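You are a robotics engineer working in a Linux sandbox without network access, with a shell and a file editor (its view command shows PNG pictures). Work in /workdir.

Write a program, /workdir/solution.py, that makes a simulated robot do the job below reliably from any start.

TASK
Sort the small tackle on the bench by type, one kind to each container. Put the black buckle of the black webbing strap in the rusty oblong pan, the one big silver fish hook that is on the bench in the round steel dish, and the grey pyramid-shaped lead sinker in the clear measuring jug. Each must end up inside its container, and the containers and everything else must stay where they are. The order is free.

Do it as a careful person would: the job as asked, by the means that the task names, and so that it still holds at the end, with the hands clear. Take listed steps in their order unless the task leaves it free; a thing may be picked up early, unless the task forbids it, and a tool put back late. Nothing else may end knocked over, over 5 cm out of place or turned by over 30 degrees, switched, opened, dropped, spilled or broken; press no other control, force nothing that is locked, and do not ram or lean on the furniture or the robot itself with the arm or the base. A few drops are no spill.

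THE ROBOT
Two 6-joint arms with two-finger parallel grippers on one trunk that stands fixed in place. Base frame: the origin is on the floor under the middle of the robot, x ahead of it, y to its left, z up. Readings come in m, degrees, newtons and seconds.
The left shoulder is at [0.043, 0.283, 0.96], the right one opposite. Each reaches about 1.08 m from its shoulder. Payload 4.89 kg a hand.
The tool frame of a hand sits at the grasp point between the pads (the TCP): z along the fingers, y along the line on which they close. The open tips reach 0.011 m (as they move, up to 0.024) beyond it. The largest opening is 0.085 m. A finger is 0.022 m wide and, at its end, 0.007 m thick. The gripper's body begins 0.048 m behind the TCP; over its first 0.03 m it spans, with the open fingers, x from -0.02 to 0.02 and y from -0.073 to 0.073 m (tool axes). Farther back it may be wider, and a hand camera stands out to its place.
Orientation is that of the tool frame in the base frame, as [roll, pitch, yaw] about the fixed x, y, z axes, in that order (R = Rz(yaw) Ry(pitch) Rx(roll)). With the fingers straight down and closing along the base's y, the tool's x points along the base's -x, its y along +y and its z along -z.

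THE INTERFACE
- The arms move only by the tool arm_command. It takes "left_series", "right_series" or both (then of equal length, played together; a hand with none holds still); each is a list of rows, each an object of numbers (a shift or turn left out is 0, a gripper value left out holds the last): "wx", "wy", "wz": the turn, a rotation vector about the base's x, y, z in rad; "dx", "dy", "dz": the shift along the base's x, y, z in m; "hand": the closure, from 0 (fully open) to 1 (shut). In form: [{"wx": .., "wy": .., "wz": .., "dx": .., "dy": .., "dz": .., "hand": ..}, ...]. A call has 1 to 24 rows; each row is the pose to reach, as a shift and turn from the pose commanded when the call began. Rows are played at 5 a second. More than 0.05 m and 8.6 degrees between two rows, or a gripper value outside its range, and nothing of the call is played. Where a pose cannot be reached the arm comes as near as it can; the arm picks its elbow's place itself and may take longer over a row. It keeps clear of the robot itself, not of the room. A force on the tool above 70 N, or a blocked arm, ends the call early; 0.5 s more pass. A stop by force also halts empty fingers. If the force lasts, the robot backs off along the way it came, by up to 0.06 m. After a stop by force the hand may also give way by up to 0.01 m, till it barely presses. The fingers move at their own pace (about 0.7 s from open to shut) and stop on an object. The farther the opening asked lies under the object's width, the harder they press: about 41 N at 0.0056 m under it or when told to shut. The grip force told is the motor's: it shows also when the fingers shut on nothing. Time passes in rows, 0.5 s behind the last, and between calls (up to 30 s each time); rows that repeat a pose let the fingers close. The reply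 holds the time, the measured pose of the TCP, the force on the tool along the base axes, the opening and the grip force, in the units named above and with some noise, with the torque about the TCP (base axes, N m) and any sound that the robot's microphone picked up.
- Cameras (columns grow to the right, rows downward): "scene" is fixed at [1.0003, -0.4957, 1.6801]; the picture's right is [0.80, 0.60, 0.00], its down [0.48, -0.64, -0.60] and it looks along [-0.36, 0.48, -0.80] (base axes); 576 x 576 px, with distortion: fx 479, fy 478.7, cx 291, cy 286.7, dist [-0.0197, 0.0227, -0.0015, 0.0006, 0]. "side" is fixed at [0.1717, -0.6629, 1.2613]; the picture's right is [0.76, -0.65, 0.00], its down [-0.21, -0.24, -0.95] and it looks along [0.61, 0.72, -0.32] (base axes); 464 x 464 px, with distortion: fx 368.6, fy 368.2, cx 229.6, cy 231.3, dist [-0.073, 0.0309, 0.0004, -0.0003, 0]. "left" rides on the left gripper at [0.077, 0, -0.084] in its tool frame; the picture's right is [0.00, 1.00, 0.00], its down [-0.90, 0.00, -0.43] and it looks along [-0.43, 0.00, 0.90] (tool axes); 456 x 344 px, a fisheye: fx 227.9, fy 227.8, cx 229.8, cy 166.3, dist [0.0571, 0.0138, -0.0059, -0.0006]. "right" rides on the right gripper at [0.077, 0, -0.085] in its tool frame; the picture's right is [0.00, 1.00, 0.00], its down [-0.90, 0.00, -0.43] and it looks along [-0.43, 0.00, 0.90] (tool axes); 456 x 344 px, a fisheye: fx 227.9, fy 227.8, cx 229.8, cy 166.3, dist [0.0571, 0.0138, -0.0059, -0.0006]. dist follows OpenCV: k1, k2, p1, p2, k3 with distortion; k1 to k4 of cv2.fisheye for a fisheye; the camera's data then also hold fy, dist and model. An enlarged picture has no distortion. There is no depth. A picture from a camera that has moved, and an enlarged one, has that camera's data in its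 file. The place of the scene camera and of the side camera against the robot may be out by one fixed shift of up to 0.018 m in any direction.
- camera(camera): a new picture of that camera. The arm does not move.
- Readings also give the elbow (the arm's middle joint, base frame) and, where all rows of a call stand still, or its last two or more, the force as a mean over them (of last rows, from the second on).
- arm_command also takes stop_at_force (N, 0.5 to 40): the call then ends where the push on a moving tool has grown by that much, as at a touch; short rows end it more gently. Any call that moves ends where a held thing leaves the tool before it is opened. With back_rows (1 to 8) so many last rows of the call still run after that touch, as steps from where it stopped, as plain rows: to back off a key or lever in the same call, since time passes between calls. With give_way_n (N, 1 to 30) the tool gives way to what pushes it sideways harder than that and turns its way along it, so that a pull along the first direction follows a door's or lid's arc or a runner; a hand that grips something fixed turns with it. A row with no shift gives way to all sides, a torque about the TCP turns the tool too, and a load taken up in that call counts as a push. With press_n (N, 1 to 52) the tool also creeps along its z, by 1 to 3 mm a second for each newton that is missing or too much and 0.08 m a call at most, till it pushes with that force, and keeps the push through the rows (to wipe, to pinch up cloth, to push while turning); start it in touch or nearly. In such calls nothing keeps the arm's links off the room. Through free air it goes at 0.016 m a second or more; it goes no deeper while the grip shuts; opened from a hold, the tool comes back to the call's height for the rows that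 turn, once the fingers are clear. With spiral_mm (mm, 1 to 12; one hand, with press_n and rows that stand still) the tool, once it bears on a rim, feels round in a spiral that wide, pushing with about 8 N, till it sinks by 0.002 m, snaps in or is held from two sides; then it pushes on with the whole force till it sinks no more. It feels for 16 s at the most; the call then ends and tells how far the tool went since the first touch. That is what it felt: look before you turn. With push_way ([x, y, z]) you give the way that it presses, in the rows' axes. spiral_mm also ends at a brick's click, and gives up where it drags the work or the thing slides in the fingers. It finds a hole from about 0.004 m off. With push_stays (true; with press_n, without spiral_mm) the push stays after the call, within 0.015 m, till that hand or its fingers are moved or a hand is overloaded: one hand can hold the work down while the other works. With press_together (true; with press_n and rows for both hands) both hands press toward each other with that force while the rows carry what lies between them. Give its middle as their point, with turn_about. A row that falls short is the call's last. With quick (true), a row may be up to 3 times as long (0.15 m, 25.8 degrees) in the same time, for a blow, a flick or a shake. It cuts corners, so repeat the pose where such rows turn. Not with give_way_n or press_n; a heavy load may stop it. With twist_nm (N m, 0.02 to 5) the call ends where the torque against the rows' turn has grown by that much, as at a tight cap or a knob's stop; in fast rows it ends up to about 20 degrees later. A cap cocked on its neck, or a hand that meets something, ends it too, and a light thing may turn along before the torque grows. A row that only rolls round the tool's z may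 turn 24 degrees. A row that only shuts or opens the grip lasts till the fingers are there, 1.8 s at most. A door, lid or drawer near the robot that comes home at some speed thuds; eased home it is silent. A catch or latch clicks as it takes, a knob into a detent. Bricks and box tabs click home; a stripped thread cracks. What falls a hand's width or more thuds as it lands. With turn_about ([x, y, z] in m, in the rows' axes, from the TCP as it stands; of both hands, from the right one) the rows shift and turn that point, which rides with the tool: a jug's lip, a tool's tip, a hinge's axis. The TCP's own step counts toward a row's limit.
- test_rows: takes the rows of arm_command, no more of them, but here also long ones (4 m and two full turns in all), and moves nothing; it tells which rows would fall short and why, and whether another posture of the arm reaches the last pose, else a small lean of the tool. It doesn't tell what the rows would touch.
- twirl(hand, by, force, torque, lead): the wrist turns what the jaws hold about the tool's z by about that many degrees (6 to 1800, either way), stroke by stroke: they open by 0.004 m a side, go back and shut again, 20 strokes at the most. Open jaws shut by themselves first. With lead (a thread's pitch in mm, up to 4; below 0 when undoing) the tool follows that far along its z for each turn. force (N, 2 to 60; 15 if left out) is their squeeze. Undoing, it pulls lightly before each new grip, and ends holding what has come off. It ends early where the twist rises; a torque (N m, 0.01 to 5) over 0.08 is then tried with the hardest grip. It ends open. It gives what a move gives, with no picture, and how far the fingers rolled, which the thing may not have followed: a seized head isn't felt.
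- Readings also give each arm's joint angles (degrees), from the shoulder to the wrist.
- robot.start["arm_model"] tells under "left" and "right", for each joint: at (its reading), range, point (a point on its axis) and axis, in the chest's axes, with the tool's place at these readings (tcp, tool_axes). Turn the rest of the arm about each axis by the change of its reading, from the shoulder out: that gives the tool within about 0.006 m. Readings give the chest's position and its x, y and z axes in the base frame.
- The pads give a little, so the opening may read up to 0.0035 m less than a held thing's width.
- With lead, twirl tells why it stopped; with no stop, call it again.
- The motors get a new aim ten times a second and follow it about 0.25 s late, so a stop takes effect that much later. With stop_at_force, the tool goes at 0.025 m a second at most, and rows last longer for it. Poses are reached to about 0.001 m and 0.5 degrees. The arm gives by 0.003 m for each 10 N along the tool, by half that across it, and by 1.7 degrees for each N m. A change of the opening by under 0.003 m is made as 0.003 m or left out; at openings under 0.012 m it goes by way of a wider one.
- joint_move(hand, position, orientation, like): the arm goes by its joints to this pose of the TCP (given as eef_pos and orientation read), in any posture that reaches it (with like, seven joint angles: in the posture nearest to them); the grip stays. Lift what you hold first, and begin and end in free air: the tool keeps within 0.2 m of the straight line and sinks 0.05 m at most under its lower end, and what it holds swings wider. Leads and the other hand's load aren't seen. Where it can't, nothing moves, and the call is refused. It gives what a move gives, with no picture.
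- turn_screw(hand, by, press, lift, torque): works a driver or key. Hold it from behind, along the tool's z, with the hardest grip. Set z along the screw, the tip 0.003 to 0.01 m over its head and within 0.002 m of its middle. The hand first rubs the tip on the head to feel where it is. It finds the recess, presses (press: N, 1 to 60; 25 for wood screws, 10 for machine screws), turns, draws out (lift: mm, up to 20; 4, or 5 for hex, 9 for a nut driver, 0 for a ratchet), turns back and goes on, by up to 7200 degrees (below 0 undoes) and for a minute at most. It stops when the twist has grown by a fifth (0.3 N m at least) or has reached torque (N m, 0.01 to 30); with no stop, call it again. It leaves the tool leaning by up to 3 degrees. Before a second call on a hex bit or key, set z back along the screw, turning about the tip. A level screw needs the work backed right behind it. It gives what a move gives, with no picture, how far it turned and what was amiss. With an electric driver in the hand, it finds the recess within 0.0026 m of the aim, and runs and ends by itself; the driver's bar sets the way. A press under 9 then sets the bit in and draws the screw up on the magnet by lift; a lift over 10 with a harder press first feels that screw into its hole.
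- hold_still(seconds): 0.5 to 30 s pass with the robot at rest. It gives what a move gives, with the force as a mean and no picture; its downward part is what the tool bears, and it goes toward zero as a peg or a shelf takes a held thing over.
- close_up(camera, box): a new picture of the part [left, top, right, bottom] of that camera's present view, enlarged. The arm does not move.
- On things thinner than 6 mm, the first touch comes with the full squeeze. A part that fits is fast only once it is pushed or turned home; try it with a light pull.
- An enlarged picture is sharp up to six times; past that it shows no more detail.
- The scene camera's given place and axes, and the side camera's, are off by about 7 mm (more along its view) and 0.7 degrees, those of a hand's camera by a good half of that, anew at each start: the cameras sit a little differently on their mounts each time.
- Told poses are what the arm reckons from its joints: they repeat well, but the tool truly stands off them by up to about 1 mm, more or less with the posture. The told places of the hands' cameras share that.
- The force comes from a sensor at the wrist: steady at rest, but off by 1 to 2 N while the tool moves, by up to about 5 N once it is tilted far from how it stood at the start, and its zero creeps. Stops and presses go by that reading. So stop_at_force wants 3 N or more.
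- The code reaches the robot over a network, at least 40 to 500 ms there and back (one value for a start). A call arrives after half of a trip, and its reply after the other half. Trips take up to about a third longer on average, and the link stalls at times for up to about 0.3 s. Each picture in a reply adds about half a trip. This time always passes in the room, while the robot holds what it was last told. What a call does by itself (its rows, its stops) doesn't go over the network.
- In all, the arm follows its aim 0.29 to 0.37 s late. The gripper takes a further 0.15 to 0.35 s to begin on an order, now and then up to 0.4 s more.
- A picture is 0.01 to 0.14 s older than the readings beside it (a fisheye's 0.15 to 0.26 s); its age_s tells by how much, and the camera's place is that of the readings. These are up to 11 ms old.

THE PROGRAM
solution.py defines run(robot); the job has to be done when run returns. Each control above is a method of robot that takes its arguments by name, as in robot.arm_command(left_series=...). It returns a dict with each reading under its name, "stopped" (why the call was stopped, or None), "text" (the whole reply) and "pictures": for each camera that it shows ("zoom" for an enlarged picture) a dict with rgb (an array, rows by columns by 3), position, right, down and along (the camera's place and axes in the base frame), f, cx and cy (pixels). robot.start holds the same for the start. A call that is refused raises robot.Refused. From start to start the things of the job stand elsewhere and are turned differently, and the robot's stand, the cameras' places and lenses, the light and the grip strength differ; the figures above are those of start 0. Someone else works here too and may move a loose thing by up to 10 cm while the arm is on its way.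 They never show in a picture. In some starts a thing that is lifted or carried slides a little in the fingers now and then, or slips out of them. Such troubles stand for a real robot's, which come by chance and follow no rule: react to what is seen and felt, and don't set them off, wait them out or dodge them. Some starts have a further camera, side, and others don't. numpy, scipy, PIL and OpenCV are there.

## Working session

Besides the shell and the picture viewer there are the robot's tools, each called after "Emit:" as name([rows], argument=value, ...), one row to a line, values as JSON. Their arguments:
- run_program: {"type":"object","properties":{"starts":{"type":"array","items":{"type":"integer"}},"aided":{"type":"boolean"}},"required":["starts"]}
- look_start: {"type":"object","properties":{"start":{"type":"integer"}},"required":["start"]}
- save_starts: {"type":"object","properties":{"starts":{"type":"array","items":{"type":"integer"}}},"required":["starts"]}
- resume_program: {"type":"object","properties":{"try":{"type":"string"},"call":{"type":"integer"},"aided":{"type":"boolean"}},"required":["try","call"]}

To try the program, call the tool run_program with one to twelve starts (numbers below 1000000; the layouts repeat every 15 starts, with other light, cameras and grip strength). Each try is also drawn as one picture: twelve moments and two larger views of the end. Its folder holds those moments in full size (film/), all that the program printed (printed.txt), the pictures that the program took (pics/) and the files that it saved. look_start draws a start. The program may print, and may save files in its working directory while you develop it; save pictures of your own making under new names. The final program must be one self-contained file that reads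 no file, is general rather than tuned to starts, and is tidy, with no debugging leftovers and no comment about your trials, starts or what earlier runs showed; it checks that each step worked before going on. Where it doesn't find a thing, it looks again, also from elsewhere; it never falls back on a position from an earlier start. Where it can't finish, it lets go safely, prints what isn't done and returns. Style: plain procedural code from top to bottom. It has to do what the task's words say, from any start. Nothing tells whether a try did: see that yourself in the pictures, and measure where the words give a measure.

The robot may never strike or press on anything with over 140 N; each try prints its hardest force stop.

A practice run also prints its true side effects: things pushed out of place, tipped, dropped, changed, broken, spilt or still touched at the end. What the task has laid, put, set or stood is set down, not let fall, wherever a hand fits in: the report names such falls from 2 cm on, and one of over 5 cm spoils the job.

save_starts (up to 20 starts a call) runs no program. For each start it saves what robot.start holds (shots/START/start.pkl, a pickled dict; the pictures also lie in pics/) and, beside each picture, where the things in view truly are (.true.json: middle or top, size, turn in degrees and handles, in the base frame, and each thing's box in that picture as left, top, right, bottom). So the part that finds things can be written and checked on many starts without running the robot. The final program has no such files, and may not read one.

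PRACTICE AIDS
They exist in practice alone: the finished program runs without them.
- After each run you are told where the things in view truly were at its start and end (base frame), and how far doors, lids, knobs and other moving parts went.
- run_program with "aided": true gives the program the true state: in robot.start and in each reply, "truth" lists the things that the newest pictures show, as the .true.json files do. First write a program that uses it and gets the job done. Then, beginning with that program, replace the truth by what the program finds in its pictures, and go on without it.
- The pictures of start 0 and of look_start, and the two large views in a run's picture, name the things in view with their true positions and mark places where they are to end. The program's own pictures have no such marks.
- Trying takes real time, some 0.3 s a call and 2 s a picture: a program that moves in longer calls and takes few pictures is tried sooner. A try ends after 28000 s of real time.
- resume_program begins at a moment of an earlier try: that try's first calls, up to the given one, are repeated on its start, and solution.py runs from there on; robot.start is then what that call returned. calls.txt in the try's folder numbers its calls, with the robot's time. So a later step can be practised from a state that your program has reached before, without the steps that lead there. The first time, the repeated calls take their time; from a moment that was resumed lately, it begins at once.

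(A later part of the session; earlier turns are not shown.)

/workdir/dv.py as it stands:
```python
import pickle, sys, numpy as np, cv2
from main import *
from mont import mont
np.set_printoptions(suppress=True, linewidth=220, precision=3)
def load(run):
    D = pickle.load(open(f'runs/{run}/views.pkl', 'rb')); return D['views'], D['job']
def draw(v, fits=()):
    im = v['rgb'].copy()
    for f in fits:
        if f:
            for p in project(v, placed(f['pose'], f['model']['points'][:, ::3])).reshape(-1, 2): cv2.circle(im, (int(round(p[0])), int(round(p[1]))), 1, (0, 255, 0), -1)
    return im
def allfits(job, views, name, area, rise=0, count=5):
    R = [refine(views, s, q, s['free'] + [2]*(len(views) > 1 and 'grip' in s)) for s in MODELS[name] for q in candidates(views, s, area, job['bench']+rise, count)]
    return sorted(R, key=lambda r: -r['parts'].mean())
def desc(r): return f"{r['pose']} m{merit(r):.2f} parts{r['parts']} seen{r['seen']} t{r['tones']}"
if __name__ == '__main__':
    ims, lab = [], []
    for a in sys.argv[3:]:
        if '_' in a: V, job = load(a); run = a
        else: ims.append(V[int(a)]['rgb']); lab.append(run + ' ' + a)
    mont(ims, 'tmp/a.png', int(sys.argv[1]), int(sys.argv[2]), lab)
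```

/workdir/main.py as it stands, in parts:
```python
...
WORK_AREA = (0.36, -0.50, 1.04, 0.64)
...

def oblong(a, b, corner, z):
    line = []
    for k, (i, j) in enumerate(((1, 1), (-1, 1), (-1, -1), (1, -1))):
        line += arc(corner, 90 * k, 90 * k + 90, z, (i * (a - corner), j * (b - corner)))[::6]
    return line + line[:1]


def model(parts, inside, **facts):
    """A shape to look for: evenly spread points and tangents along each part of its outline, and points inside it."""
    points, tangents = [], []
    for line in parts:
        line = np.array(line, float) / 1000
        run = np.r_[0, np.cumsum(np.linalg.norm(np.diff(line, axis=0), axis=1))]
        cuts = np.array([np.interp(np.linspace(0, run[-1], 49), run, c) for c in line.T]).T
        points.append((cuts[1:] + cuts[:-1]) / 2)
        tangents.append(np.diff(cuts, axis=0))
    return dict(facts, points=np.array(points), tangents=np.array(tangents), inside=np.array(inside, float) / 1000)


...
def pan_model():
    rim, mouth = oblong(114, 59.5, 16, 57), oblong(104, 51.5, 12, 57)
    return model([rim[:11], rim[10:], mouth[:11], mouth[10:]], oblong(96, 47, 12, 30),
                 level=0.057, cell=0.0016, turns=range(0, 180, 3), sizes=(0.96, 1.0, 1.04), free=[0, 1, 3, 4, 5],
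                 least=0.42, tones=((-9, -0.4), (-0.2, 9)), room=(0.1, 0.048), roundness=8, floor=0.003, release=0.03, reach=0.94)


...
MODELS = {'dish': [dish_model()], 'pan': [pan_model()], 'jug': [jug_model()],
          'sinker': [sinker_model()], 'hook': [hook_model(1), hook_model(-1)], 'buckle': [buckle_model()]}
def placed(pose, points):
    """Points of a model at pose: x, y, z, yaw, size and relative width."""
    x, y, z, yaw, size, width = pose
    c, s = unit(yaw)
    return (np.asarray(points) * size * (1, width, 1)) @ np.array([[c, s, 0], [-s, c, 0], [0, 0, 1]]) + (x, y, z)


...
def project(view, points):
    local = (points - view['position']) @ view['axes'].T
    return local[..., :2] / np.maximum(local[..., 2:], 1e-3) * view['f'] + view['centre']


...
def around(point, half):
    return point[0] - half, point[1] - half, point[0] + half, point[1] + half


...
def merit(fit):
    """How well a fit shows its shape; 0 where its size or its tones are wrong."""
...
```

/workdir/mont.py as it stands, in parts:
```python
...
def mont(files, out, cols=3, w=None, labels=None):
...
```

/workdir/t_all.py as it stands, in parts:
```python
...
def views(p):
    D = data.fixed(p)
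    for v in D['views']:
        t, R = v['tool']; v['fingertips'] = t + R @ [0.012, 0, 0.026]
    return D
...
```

View /workdir/tmp/a.png

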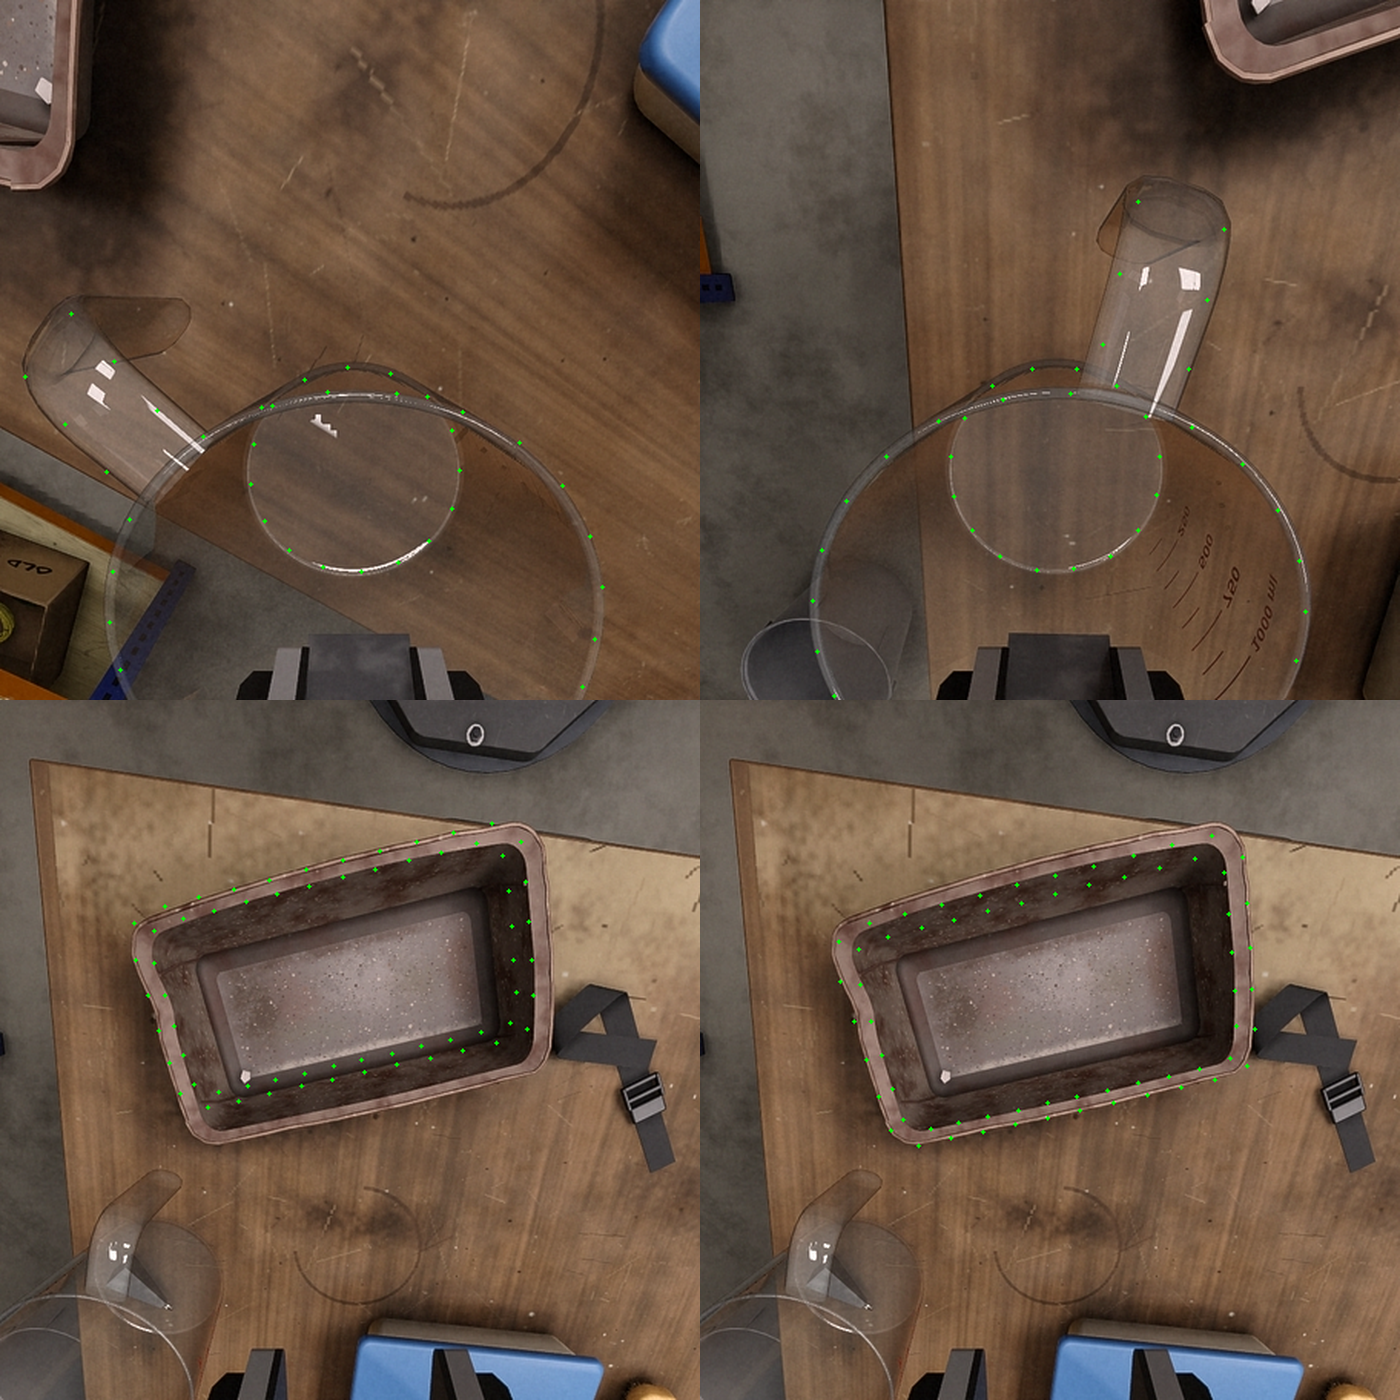

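```bash
cd /workdir && ls -la runs/*/views.pkl | awk '{print $5, $9}'; cat mont.py; cat t_sv.py; cat data.py
```

```text
16300467 runs/004_start1/views.pkl
16303935 runs/004_start2/views.pkl
20062450 runs/005_start0/views.pkl
20065796 runs/005_start1/views.pkl
23205840 runs/005_start2/views.pkl
38261790 runs/005_start3/views.pkl
17557135 runs/006_start10/views.pkl
17553135 runs/006_start11/views.pkl
17559074 runs/006_start12/views.pkl
17557288 runs/006_start13/views.pkl
17552502 runs/006_start14/views.pkl
17556006 runs/006_start18/views.pkl
17554043 runs/006_start4/views.pkl
17560939 runs/006_start5/views.pkl
17557023 runs/006_start6/views.pkl
17556912 runs/006_start7/views.pkl
17556432 runs/006_start8/views.pkl
17558000 runs/006_start9/views.pkl
36531535 runs/008_start21/views.pkl
24096333 runs/009_start22/views.pkl
26502538 runs/009_start23/views.pkl
25939203 runs/009_start24/views.pkl
24668848 runs/009_start25/views.pkl
24083388 runs/009_start26/views.pkl
24056340 runs/009_start27/views.pkl
40316393 runs/009_start29/views.pkl
25921353 runs/010_start21/views.pkl
18468921 runs/010_start29/views.pkl
23438719 runs/011_start28/views.pkl
22839033 runs/011_start29/views.pkl
35341430 runs/011_start30/views.pkl
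22843926 runs/011_start31/views.pkl
50125403 runs/013_start32/views.pkl
56435800 runs/013_start33/views.pkl
141586155 runs/013_start34/views.pkl
101390600 runs/013_start35/views.pkl
import sys, numpy as np
from PIL import Image, ImageDraw
def mont(files, out, cols=3, w=None, labels=None):
    ims=[Image.open(f).convert('RGB') if isinstance(f,str) else Image.fromarray(f).convert('RGB') for f in files]
    if w: ims=[i.resize((w,int(i.height*w/i.width)),Image.LANCZOS) for i in ims]
    W=max(i.width for i in ims); H=max(i.height for i in ims)
    rows=(len(ims)+cols-1)//cols
    M=Image.new('RGB',(W*cols,H*rows))
    d=ImageDraw.Draw(M)
    for k,i in enumerate(ims):
        M.paste(i,(k%cols*W,k//cols*H))
        l=labels[k] if labels else (files[k][-28:] if isinstance(files[k],str) else str(k))
        d.text((k%cols*W+3,k//cols*H+3),l,fill=(255,255,0))
    M.save(out)
if __name__=='__main__':
    mont(sys.argv[4:],sys.argv[1],int(sys.argv[2]),int(sys.argv[3]) or None)
from dv import *
import data, t_all
def prep(p):
    D = t_all.views(p)
    job = {'bench': D['z'], 'found': {}}
    warm = {h: np.percentile([tones_of(v['rgb'])[...,1] for v in D['views'] if v['tag']=='cal' and v['hand']==h], 75) for h in ('left','right')}
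    V = [dict(v, wood=np.float32([np.median(tones_of(v['rgb'])[...,0]), warm[v['hand']]])) for v in D['views']]
    return D, job, V, warm
if __name__ == '__main__':
  for p in data.RUNS:
    D, job, V, warm = prep(p)
    S = [v for v in V if v['tag'] == 'survey']
    t = D['T0'][data.NAMES['pan']]; xy = np.array(t['centre'][:2])
    R = allfits(job, S, 'pan', around(xy, 0.04), count=8)
    R.sort(key=lambda r: -merit(r))
    print(p[9:], np.round(list(warm.values()), 2), t['size'], *[f"| e{np.round((r['pose'][:2]-xy)*1000)} {r['pose'][4:]} m{merit(r):.2f}" for r in R[:3]])
import pickle, glob, numpy as np
def load(path):
    D = pickle.load(open(path + '/views.pkl', 'rb'))
    for v in D['views']:
        v['axes'] = np.array([v['right'], v['down'], v['along']]); v['centre'] = np.array([v['cx'], v['cy']])
    return D
RUNS = sorted(glob.glob('runs/005_*') + glob.glob('runs/006_*'))
from vision import corrected, project
CAL = pickle.load(open('tmp/cal.pkl', 'rb'))
def fixed(path):
    D = load(path); fix, z = CAL[path]
    V = []
    for v in D['views']:
        w = corrected(v, fix[v['hand']])
        p, R = v['tool']
        w['clear'] = min(w['rgb'].shape[0], project(w, p + R @ [0.012, 0, 0.026])[1])
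        V.append(w)
    D['views'] = V; D['z'] = z
    return D
NAMES = {'hook': 'big fishing hook', 'sinker': 'small lead pyramid sinker', 'buckle': 'strap buckle', 'pan': 'rusty loaf pan', 'dish': 'steel parts dish', 'jug': 'measuring jug'}
def u(a): return np.array([np.cos(np.radians(a)), np.sin(np.radians(a))])
def truth(kind, t):
    c = np.array(t['centre'][:2]); yaw = t['yaw']
    if kind == 'hook': k = t['size'][0]/0.075; return c + k*(-0.0211*u(yaw) + 0.0026*u(yaw+90)), yaw
    if kind == 'sinker': k = t['size'][1]/0.05; return c + k*0.0155*u(yaw+90), yaw-90
    if kind == 'jug': return c - 0.0145*u(yaw), yaw
    return c, yaw
```

```bash
cd /workdir && cat > t_p.py <<'E'
from dv import *
import glob, re
def pan_views():
    out = []
    for p in sorted(glob.glob('runs/00[89]*/views.pkl') + glob.glob('runs/01*/views.pkl')):
        run = p.split('/')[1]
        try: V, job = load(run)
        except Exception as e: print(run, e); continue
        L = open(f'runs/{run}/log.txt').read()
        m = re.findall(r'FIND pan \[([\d, ]+)\] \[[^\]]*\] \[([^\]]*)\]', L)
        if not m: continue
        ids = [int(x) for x in m[0][0].split(',')]
        pose = np.array(m[0][1].split(), float); pose[2] = job['bench']
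        singles = [int(a) for a, b in m if ',' not in a]
        out.append(dict(run=run, survey=[V[i] for i in ids], singles=[V[i] for i in singles[:1] + singles[-1:]], pose=pose, bench=job['bench']))
    return out
if __name__ == '__main__':
    P = pan_views(); 
    for i in range(0, len(P), 4): pickle.dump(P[i:i+4], open(f'tmp/pans{i//4}.pkl', 'wb'))
    ims = []
    for d in P:
        g = np.mgrid[-0.09:0.09:0.0006, -0.15:0.15:0.0006]
        pts = placed(np.r_[d['pose'][:4], 1, 1], np.dstack([g[1], g[0], np.full_like(g[0], 0.056)]))
        v = d['singles'][0]
        im = cv2.remap(v['rgb'], project(v, pts).astype(np.float32), None, cv2.INTER_LINEAR)
        for q in placed(np.r_[0,0,0,0,d['pose'][4:]], MODELS['pan'][0]['points'][:, ::2]).reshape(-1, 3):
            cv2.circle(im, (int(round((q[0]+0.15)/0.0006)), int(round((q[1]+0.09)/0.0006))), 1, (0,255,0), -1)
        ims.append(im)
    mont(ims, 'tmp/a.png', 4, None, [d['run'] + str(d['pose'][4:]) for d in P])
E
python t_p.py
```

```text
Traceback (most recent call last):
  File "/workdir/t_p.py", line 24, in <module>
    v = d['singles'][0]
        ~~~~~~~~~~~~^^^
IndexError: list index out of range
```

View /workdir/tmp/a.png

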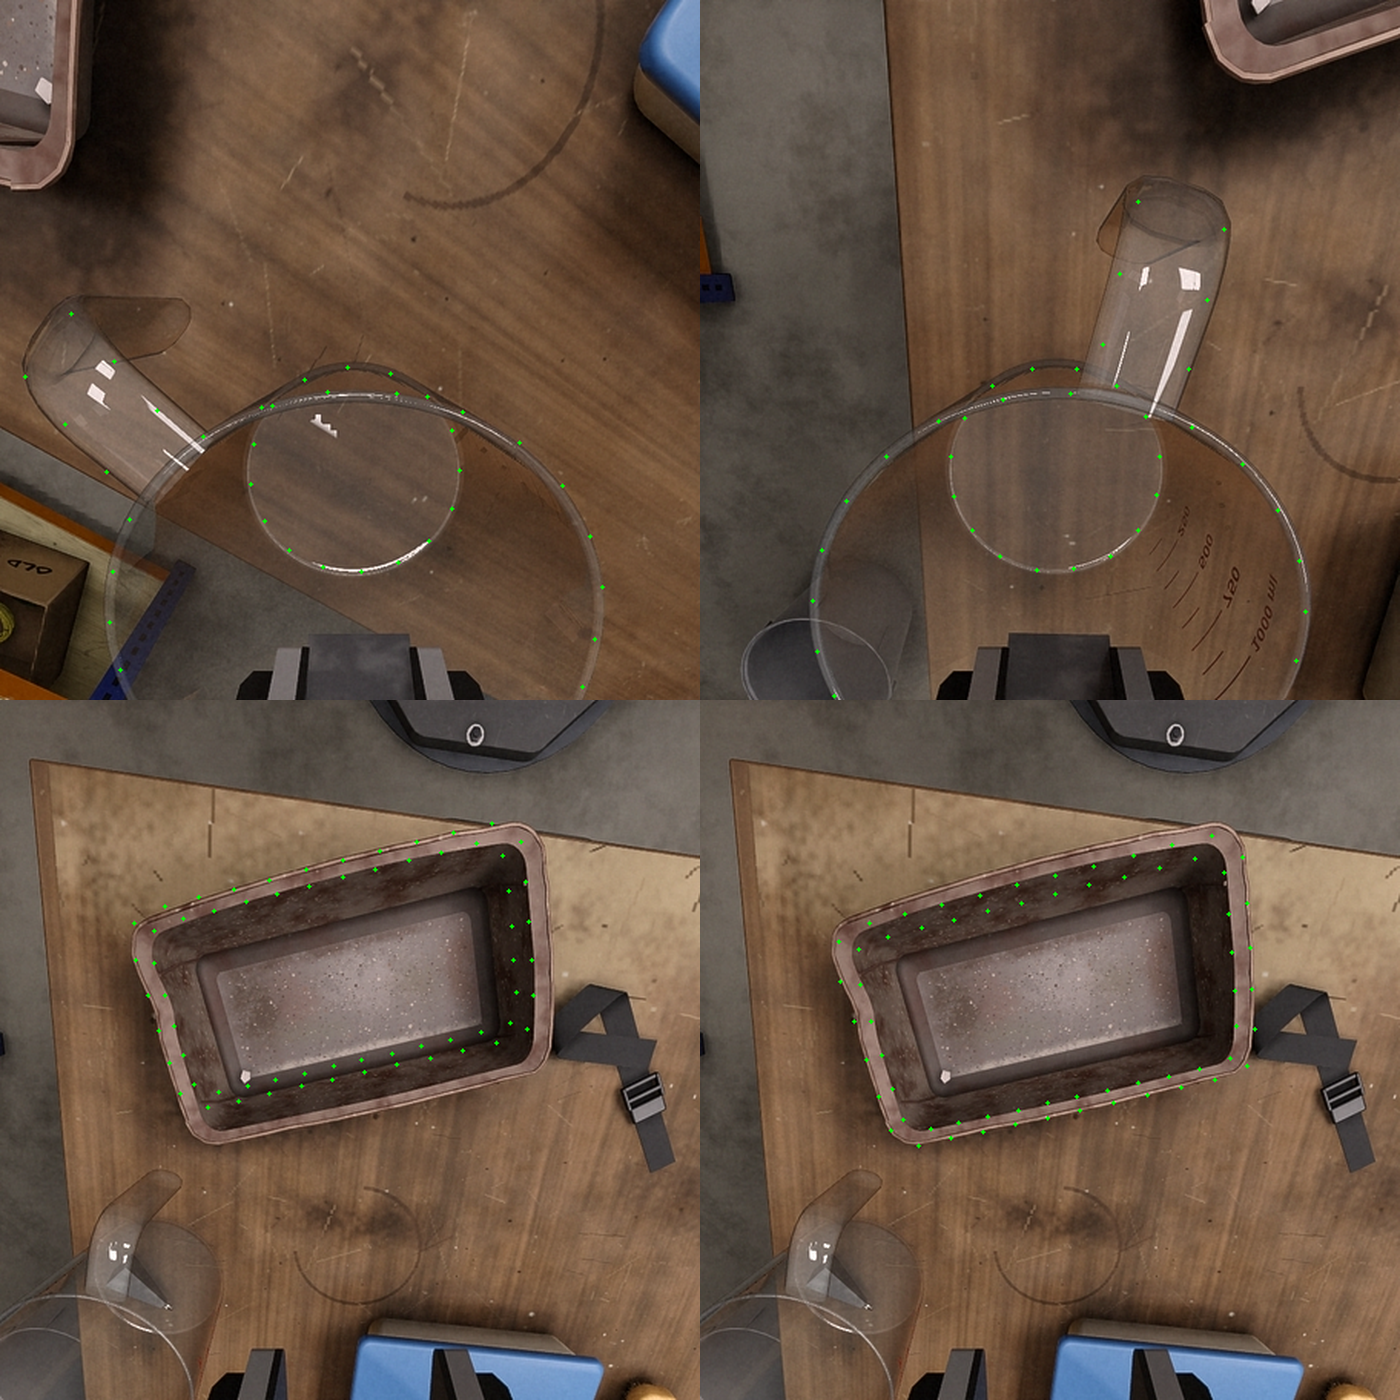

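```bash
cd /workdir && sed -i "s/        out.append(dict(run=run/        if singles: out.append(dict(run=run/" t_p.py && python t_p.py
```

```text
(no output)
```

View /workdir/tmp/a.png

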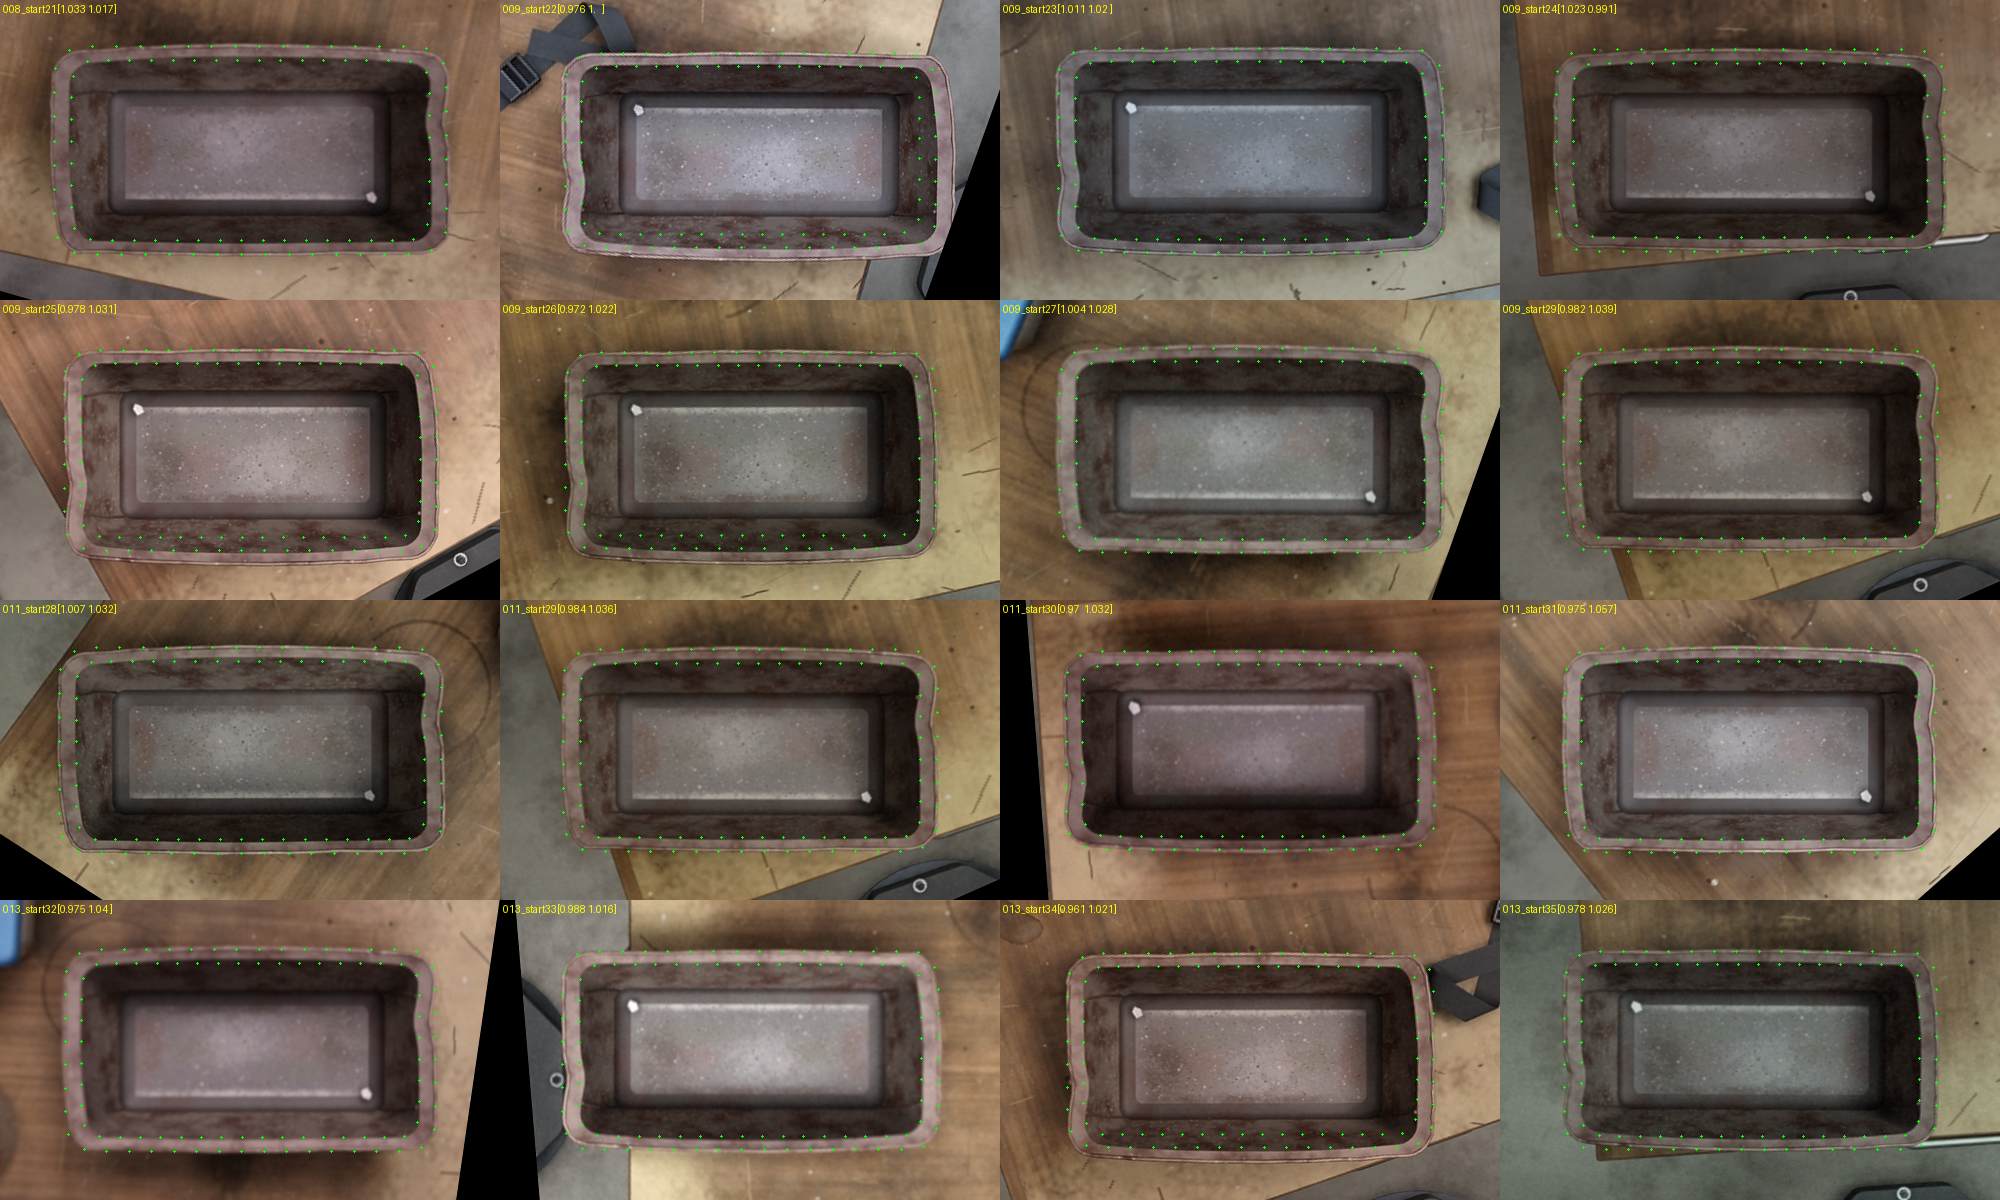

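```bash
cd /workdir && cat > t_q.py <<'E'
from dv import *
import glob
P = sum([pickle.load(open(p,'rb')) for p in sorted(glob.glob('tmp/pans[0-3].pkl'))], [])
if __name__ == '__main__':
    ims = []
    for d in P:
        if d['run'] not in ('009_start25', '009_start23'): continue
        c = 0.0002
        g = np.mgrid[-0.08:0.08:c, -0.13:0.13:c]
        pts = placed(np.r_[d['pose'][:4], 1, 1], np.dstack([g[1], g[0], np.full_like(g[0], 0.056)]))
        v = d['singles'][0]
        im = cv2.remap(v['rgb'], project(v, pts).astype(np.float32), None, cv2.INTER_CUBIC)
        for x in range(-120, 121, 10):
            for y in range(-70, 71, 10):
                cv2.circle(im, (int((x+130)*5), int((y+80)*5)), 3 if x % 50 == 0 and y % 50 == 0 else 1, (0,255,0), -1)
        ims.append(im)
    mont(ims, 'tmp/a.png', 1, None, ['23', '25'])
E
python t_q.py; python - <<'E'
import json, glob
for p in sorted(glob.glob('/workdir/shots/*/'))[:20]:
    for f in glob.glob(p+'**/*scene*.true.json', recursive=True):
        T = json.load(open(f))
        T = T if isinstance(T, list) else T.get('things', T)
        print(p[-4:], [t['size'] for t in T if 'pan' in t['name']], end=' ')
E
```

```text
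s/0/ [[0.222, 0.108, 0.059]] s/1/ [[0.224, 0.111, 0.057]] /10/ [[0.224, 0.117, 0.058]] /11/ [[0.223, 0.116, 0.057]] /12/ [[0.232, 0.112, 0.058]] /13/ [[0.232, 0.113, 0.057]] /14/ [[0.226, 0.111, 0.056]] /15/ [[0.222, 0.108, 0.059]] /16/ [[0.224, 0.111, 0.057]] /17/ [[0.223, 0.11, 0.059]] /18/ [[0.227, 0.109, 0.056]] /19/ [[0.221, 0.114, 0.056]] s/2/ [[0.223, 0.11, 0.059]] s/3/ [[0.227, 0.109, 0.056]] s/4/ [[0.221, 0.114, 0.056]] s/5/ [[0.225, 0.108, 0.057]] s/6/ [[0.238, 0.113, 0.059]] s/7/ [[0.235, 0.112, 0.059]] s/8/ [[0.232, 0.112, 0.059]] s/9/ [[0.236, 0.109, 0.055]] 
```

View /workdir/tmp/a.png

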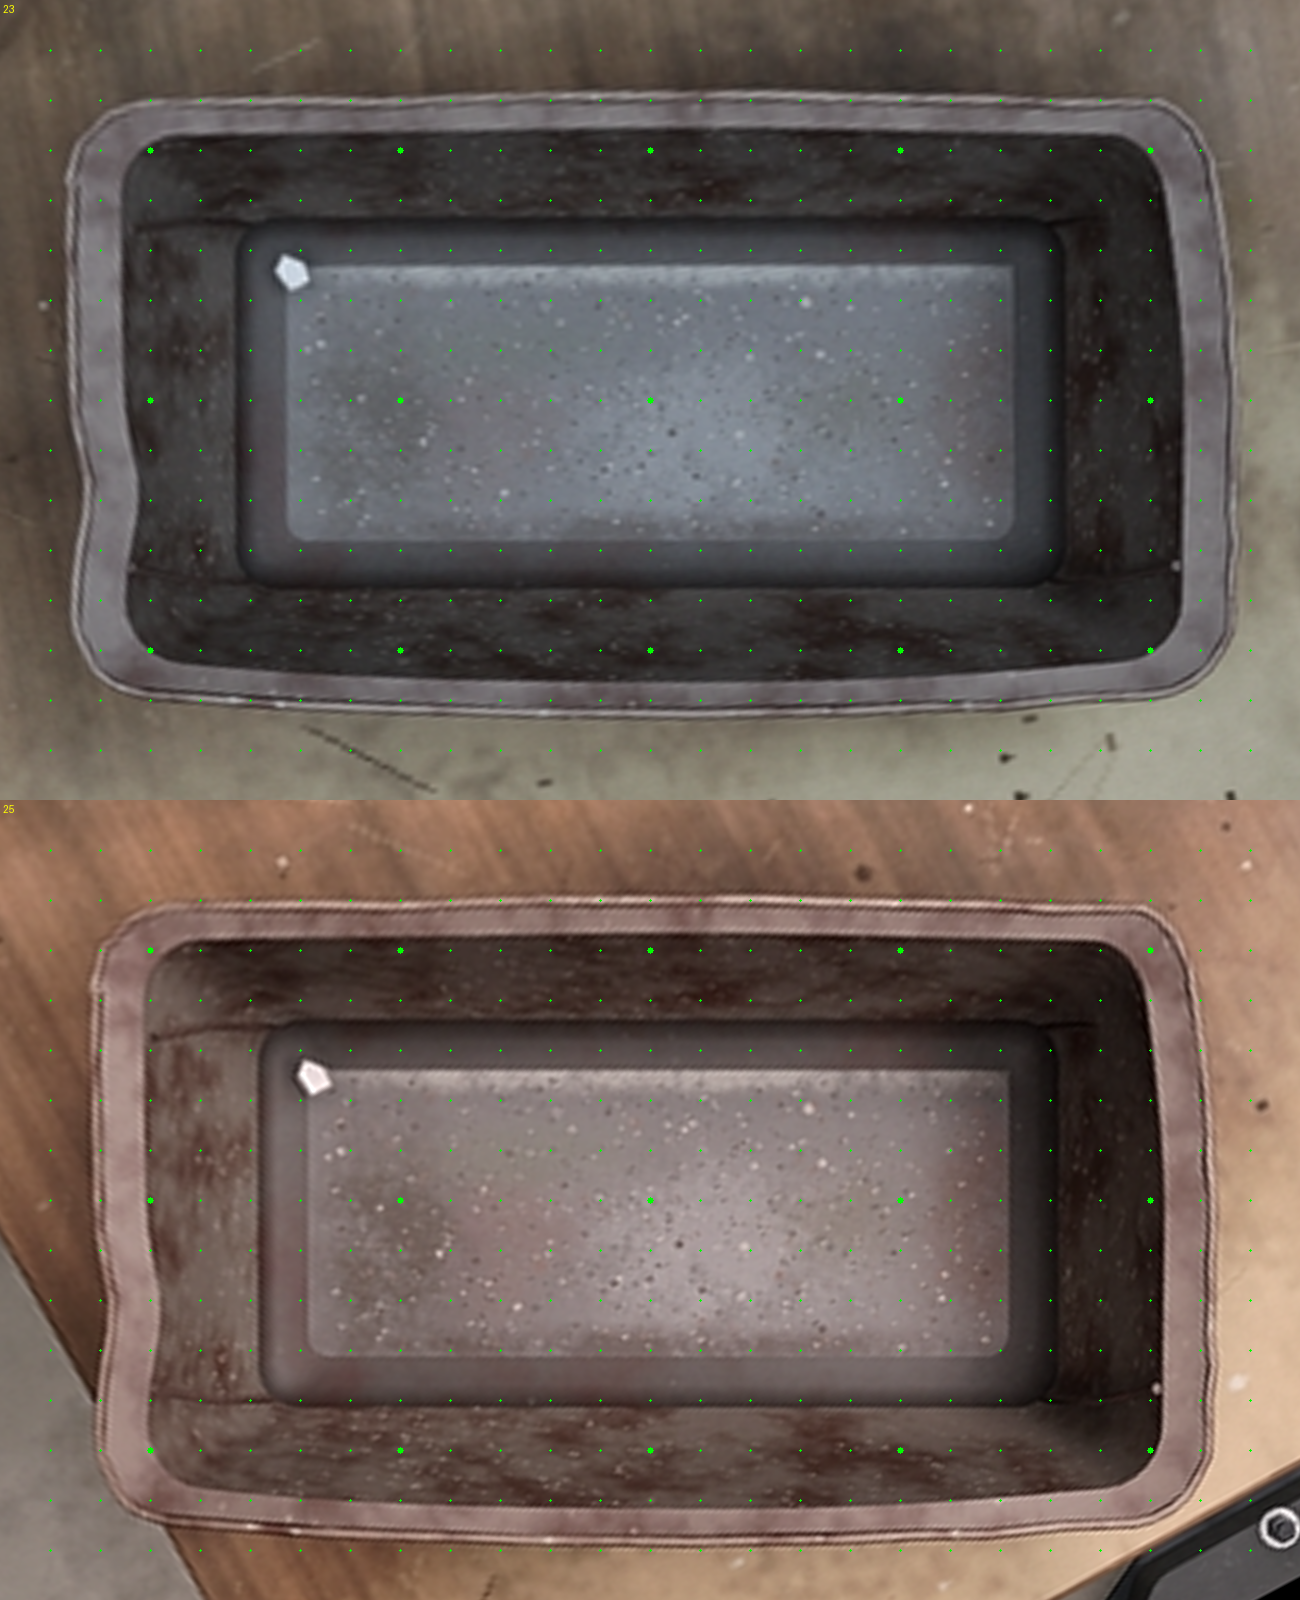

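```bash
cd /workdir && cat ed.py && cp main.py main_old2.py && python - <<'E'
from ed import *
s = open('main.py').read()
a = s.index('def oblong('); b = s.index('def model(')
s = s[:a] + '''def oblong(a, b, z):
    """The two halves of an oblong with round corners and bowed sides."""
    quarter = np.array([(1, 0, 1), (0.99, 0.7, 1), (0.965, 0.85, 1), (0.9, 0.95, 1), (0.5, 0.985, 1), (0, 1, 1)])
    half = np.r_[quarter, quarter[-2::-1] * (-1, 1, 1)] * (a, b, z)
    return [half, half * (1, -1, 1)]


''' + s[b:]
s = s.replace('''    rim, mouth = oblong(114, 59.5, 16, 57), oblong(104, 51.5, 12, 57)
    return model([rim[:11], rim[10:], mouth[:11], mouth[10:]], oblong(96, 47, 12, 30),''', '''    return model(oblong(114.5, 62, 57) + oblong(104.5, 55.5, 57), np.concatenate(oblong(97, 48, 30)),''')
open('main.py','w').write(s)
E
cat > t_r.py <<'E'
from t_q import *
from multiprocessing import Pool
def one(d):
    out = []
    job = {'bench': d['bench'], 'found': {}}
    for views, area in [(d['survey'], WORK_AREA)] + [([v], around(d['pose'], 0.14)) for v in d['singles']]:
        R = allfits(job, views, 'pan', area, count=16 if area == WORK_AREA else 8)
        R.sort(key=lambda r: -merit(r)); b = R[0]
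        other = [r for r in R if np.linalg.norm(r['pose'][:2]-b['pose'][:2]) > 0.004]
        far = [r for r in R if np.linalg.norm(r['pose'][:2]-b['pose'][:2]) > 0.03]
        out.append(f"{b['pose'][[0,1,4,5]]} m{merit(b):.2f} t{b['tones'].round(2)} 2nd {merit(other[0]) if other else 0:.2f} far {merit(far[0]) if far else 0:.2f}")
    return d['run'][-2:] + ' ' + ' | '.join(out)
if __name__ == '__main__':
    cv2.setNumThreads(0)
    with Pool(2) as p:
        for l in p.imap(one, P): print(l)
E
time python t_r.py
```

```text
def edit(path, *pairs):
    s = open(path).read()
    for a, b in zip(pairs[::2], pairs[1::2]):
        assert s.count(a) == 1, (s.count(a), a)
        s = s.replace(a, b)
    open(path, 'w').write(s)
def between(path, start, end, new):
    s = open(path).read()
    a = s.index(start); b = s.index(end, a) if end else len(s)
    open(path, 'w').write(s[:a] + new + s[b:])
21 [ 0.524 -0.153  1.033  0.981] m0.66 t[-0.74 -0.24] 2nd 0.00 far 0.00 | [ 0.524 -0.153  1.034  0.981] m0.66 t[-0.76 -0.21] 2nd 0.39 far 0.00 | [ 0.524 -0.153  1.035  0.981] m0.67 t[-0.76 -0.22] 2nd 0.40 far 0.00
22 [0.601 0.028 0.979 1.019] m0.63 t[-0.6  -0.18] 2nd 0.31 far 0.31 | [0.597 0.03  1.023 0.979] m0.66 t[-0.66 -0.18] 2nd 0.40 far 0.00 | [0.596 0.03  1.022 0.978] m0.67 t[-0.65 -0.18] 2nd 0.40 far 0.33
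23 [0.629 0.    1.014 0.988] m0.71 t[-0.67 -0.14] 2nd 0.39 far 0.39 | [0.629 0.    1.013 0.99 ] m0.66 t[-0.73 -0.15] 2nd 0.31 far 0.00 | [0.63  0.    1.013 0.991] m0.67 t[-0.74 -0.16] 2nd 0.00 far 0.00
24 [ 0.512 -0.172  1.023  0.954] m0.64 t[-0.65 -0.2 ] 2nd 0.00 far 0.00 | [ 0.512 -0.173  1.016  0.959] m0.64 t[-0.66 -0.17] 2nd 0.49 far 0.00 | [ 0.512 -0.173  1.015  0.961] m0.64 t[-0.66 -0.18] 2nd 0.48 far 0.00
25 [ 0.577 -0.26   0.982  1.056] m0.64 t[-0.67 -0.15] 2nd 0.39 far 0.00 | [ 0.577 -0.259  0.983  1.056] m0.61 t[-0.66 -0.16] 2nd 0.37 far 0.00 | [ 0.578 -0.259  0.983  1.057] m0.60 t[-0.7  -0.16] 2nd 0.38 far 0.38
26 [ 0.586 -0.159  0.98   1.046] m0.66 t[-0.54 -0.26] 2nd 0.26 far 0.26 | [ 0.587 -0.159  0.977  1.052] m0.66 t[-0.71 -0.24] 2nd 0.37 far 0.00 | [ 0.587 -0.158  0.977  1.054] m0.66 t[-0.7  -0.23] 2nd 0.00 far 0.00
27 [ 0.597 -0.122  1.007  1.001] m0.69 t[-0.49 -0.29] 2nd 0.31 far 0.31 | [ 0.597 -0.122  1.007  0.995] m0.70 t[-0.75 -0.27] 2nd 0.29 far 0.22 | [ 0.597 -0.123  1.007  0.994] m0.71 t[-0.73 -0.27] 2nd 0.24 far 0.24
29 [ 0.562 -0.181  0.984  1.003] m0.73 t[-0.6  -0.36] 2nd 0.16 far 0.16 | [ 0.563 -0.181  0.983  1.004] m0.65 t[-0.61 -0.33] 2nd 0.00 far 0.00 | [ 0.563 -0.181  0.982  1.004] m0.64 t[-0.61 -0.34] 2nd 0.26 far 0.00
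28 [ 0.624 -0.187  1.005  1.002] m0.70 t[-0.64 -0.27] 2nd 0.10 far 0.10 | [ 0.624 -0.187  1.007  0.999] m0.66 t[-0.87 -0.24] 2nd 0.00 far 0.00 | [ 0.624 -0.187  1.008  0.998] m0.65 t[-0.84 -0.25] 2nd 0.31 far 0.31
29 [ 0.562 -0.181  0.985  1.001] m0.72 t[-0.64 -0.36] 2nd 0.17 far 0.17 | [ 0.563 -0.181  0.983  1.003] m0.64 t[-0.6  -0.33] 2nd 0.00 far 0.00 | [ 0.563 -0.181  0.983  1.003] m0.63 t[-0.61 -0.33] 2nd 0.27 far 0.27
30 [ 0.654 -0.23   0.97   1.004] m0.68 t[-0.71 -0.25] 2nd 0.28 far 0.28 | [ 0.654 -0.23   0.973  1.004] m0.69 t[-0.75 -0.2 ] 2nd 0.37 far 0.31 | [ 0.654 -0.23   0.973  1.004] m0.67 t[-0.74 -0.24] 2nd 0.36 far 0.00
31 [ 0.667 -0.157  0.978  1.024] m0.68 t[-0.5  -0.22] 2nd 0.00 far 0.00 | [ 0.668 -0.157  0.977  1.016] m0.69 t[-0.66 -0.19] 2nd 0.00 far 0.00 | [ 0.668 -0.156  0.98   1.015] m0.68 t[-0.68 -0.2 ] 2nd 0.00 far 0.00
32 [ 0.608 -0.193  0.976  1.012] m0.69 t[-0.7  -0.18] 2nd 0.00 far 0.00 | [ 0.608 -0.193  0.977  1.011] m0.68 t[-0.72 -0.18] 2nd 0.38 far 0.00 | [ 0.608 -0.194  0.977  1.011] m0.68 t[-0.72 -0.18] 2nd 0.37 far 0.00
33 [ 0.569 -0.01   0.989  0.988] m0.72 t[-0.68 -0.18] 2nd 0.00 far 0.00 | [ 0.57  -0.01   0.987  0.988] m0.69 t[-0.76 -0.18] 2nd 0.43 far 0.43 | [ 0.57  -0.01   0.987  0.989] m0.67 t[-0.76 -0.19] 2nd 0.41 far 0.41
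34 [ 0.566 -0.219  0.961  0.997] m0.52 t[-0.69 -0.09] 2nd 0.48 far 0.00 | [ 0.563 -0.22   0.965  1.048] m0.53 t[-0.56 -0.13] 2nd 0.46 far 0.32 | [ 0.563 -0.219  0.967  1.048] m0.54 t[-0.62 -0.11] 2nd 0.00 far 0.00
35 [ 0.49  -0.292  0.981  0.992] m0.59 t[-0.65 -0.21] 2nd 0.35 far 0.35 | [ 0.49  -0.292  0.98   0.995] m0.60 t[-0.73 -0.22] 2nd 0.33 far 0.33 | [ 0.543 -0.345  0.981  0.991] m0.62 t[-0.79 -0.22] 2nd 0.26 far 0.00
real	0m36.957s
user	1m11.927s
sys	0m0.489s
```

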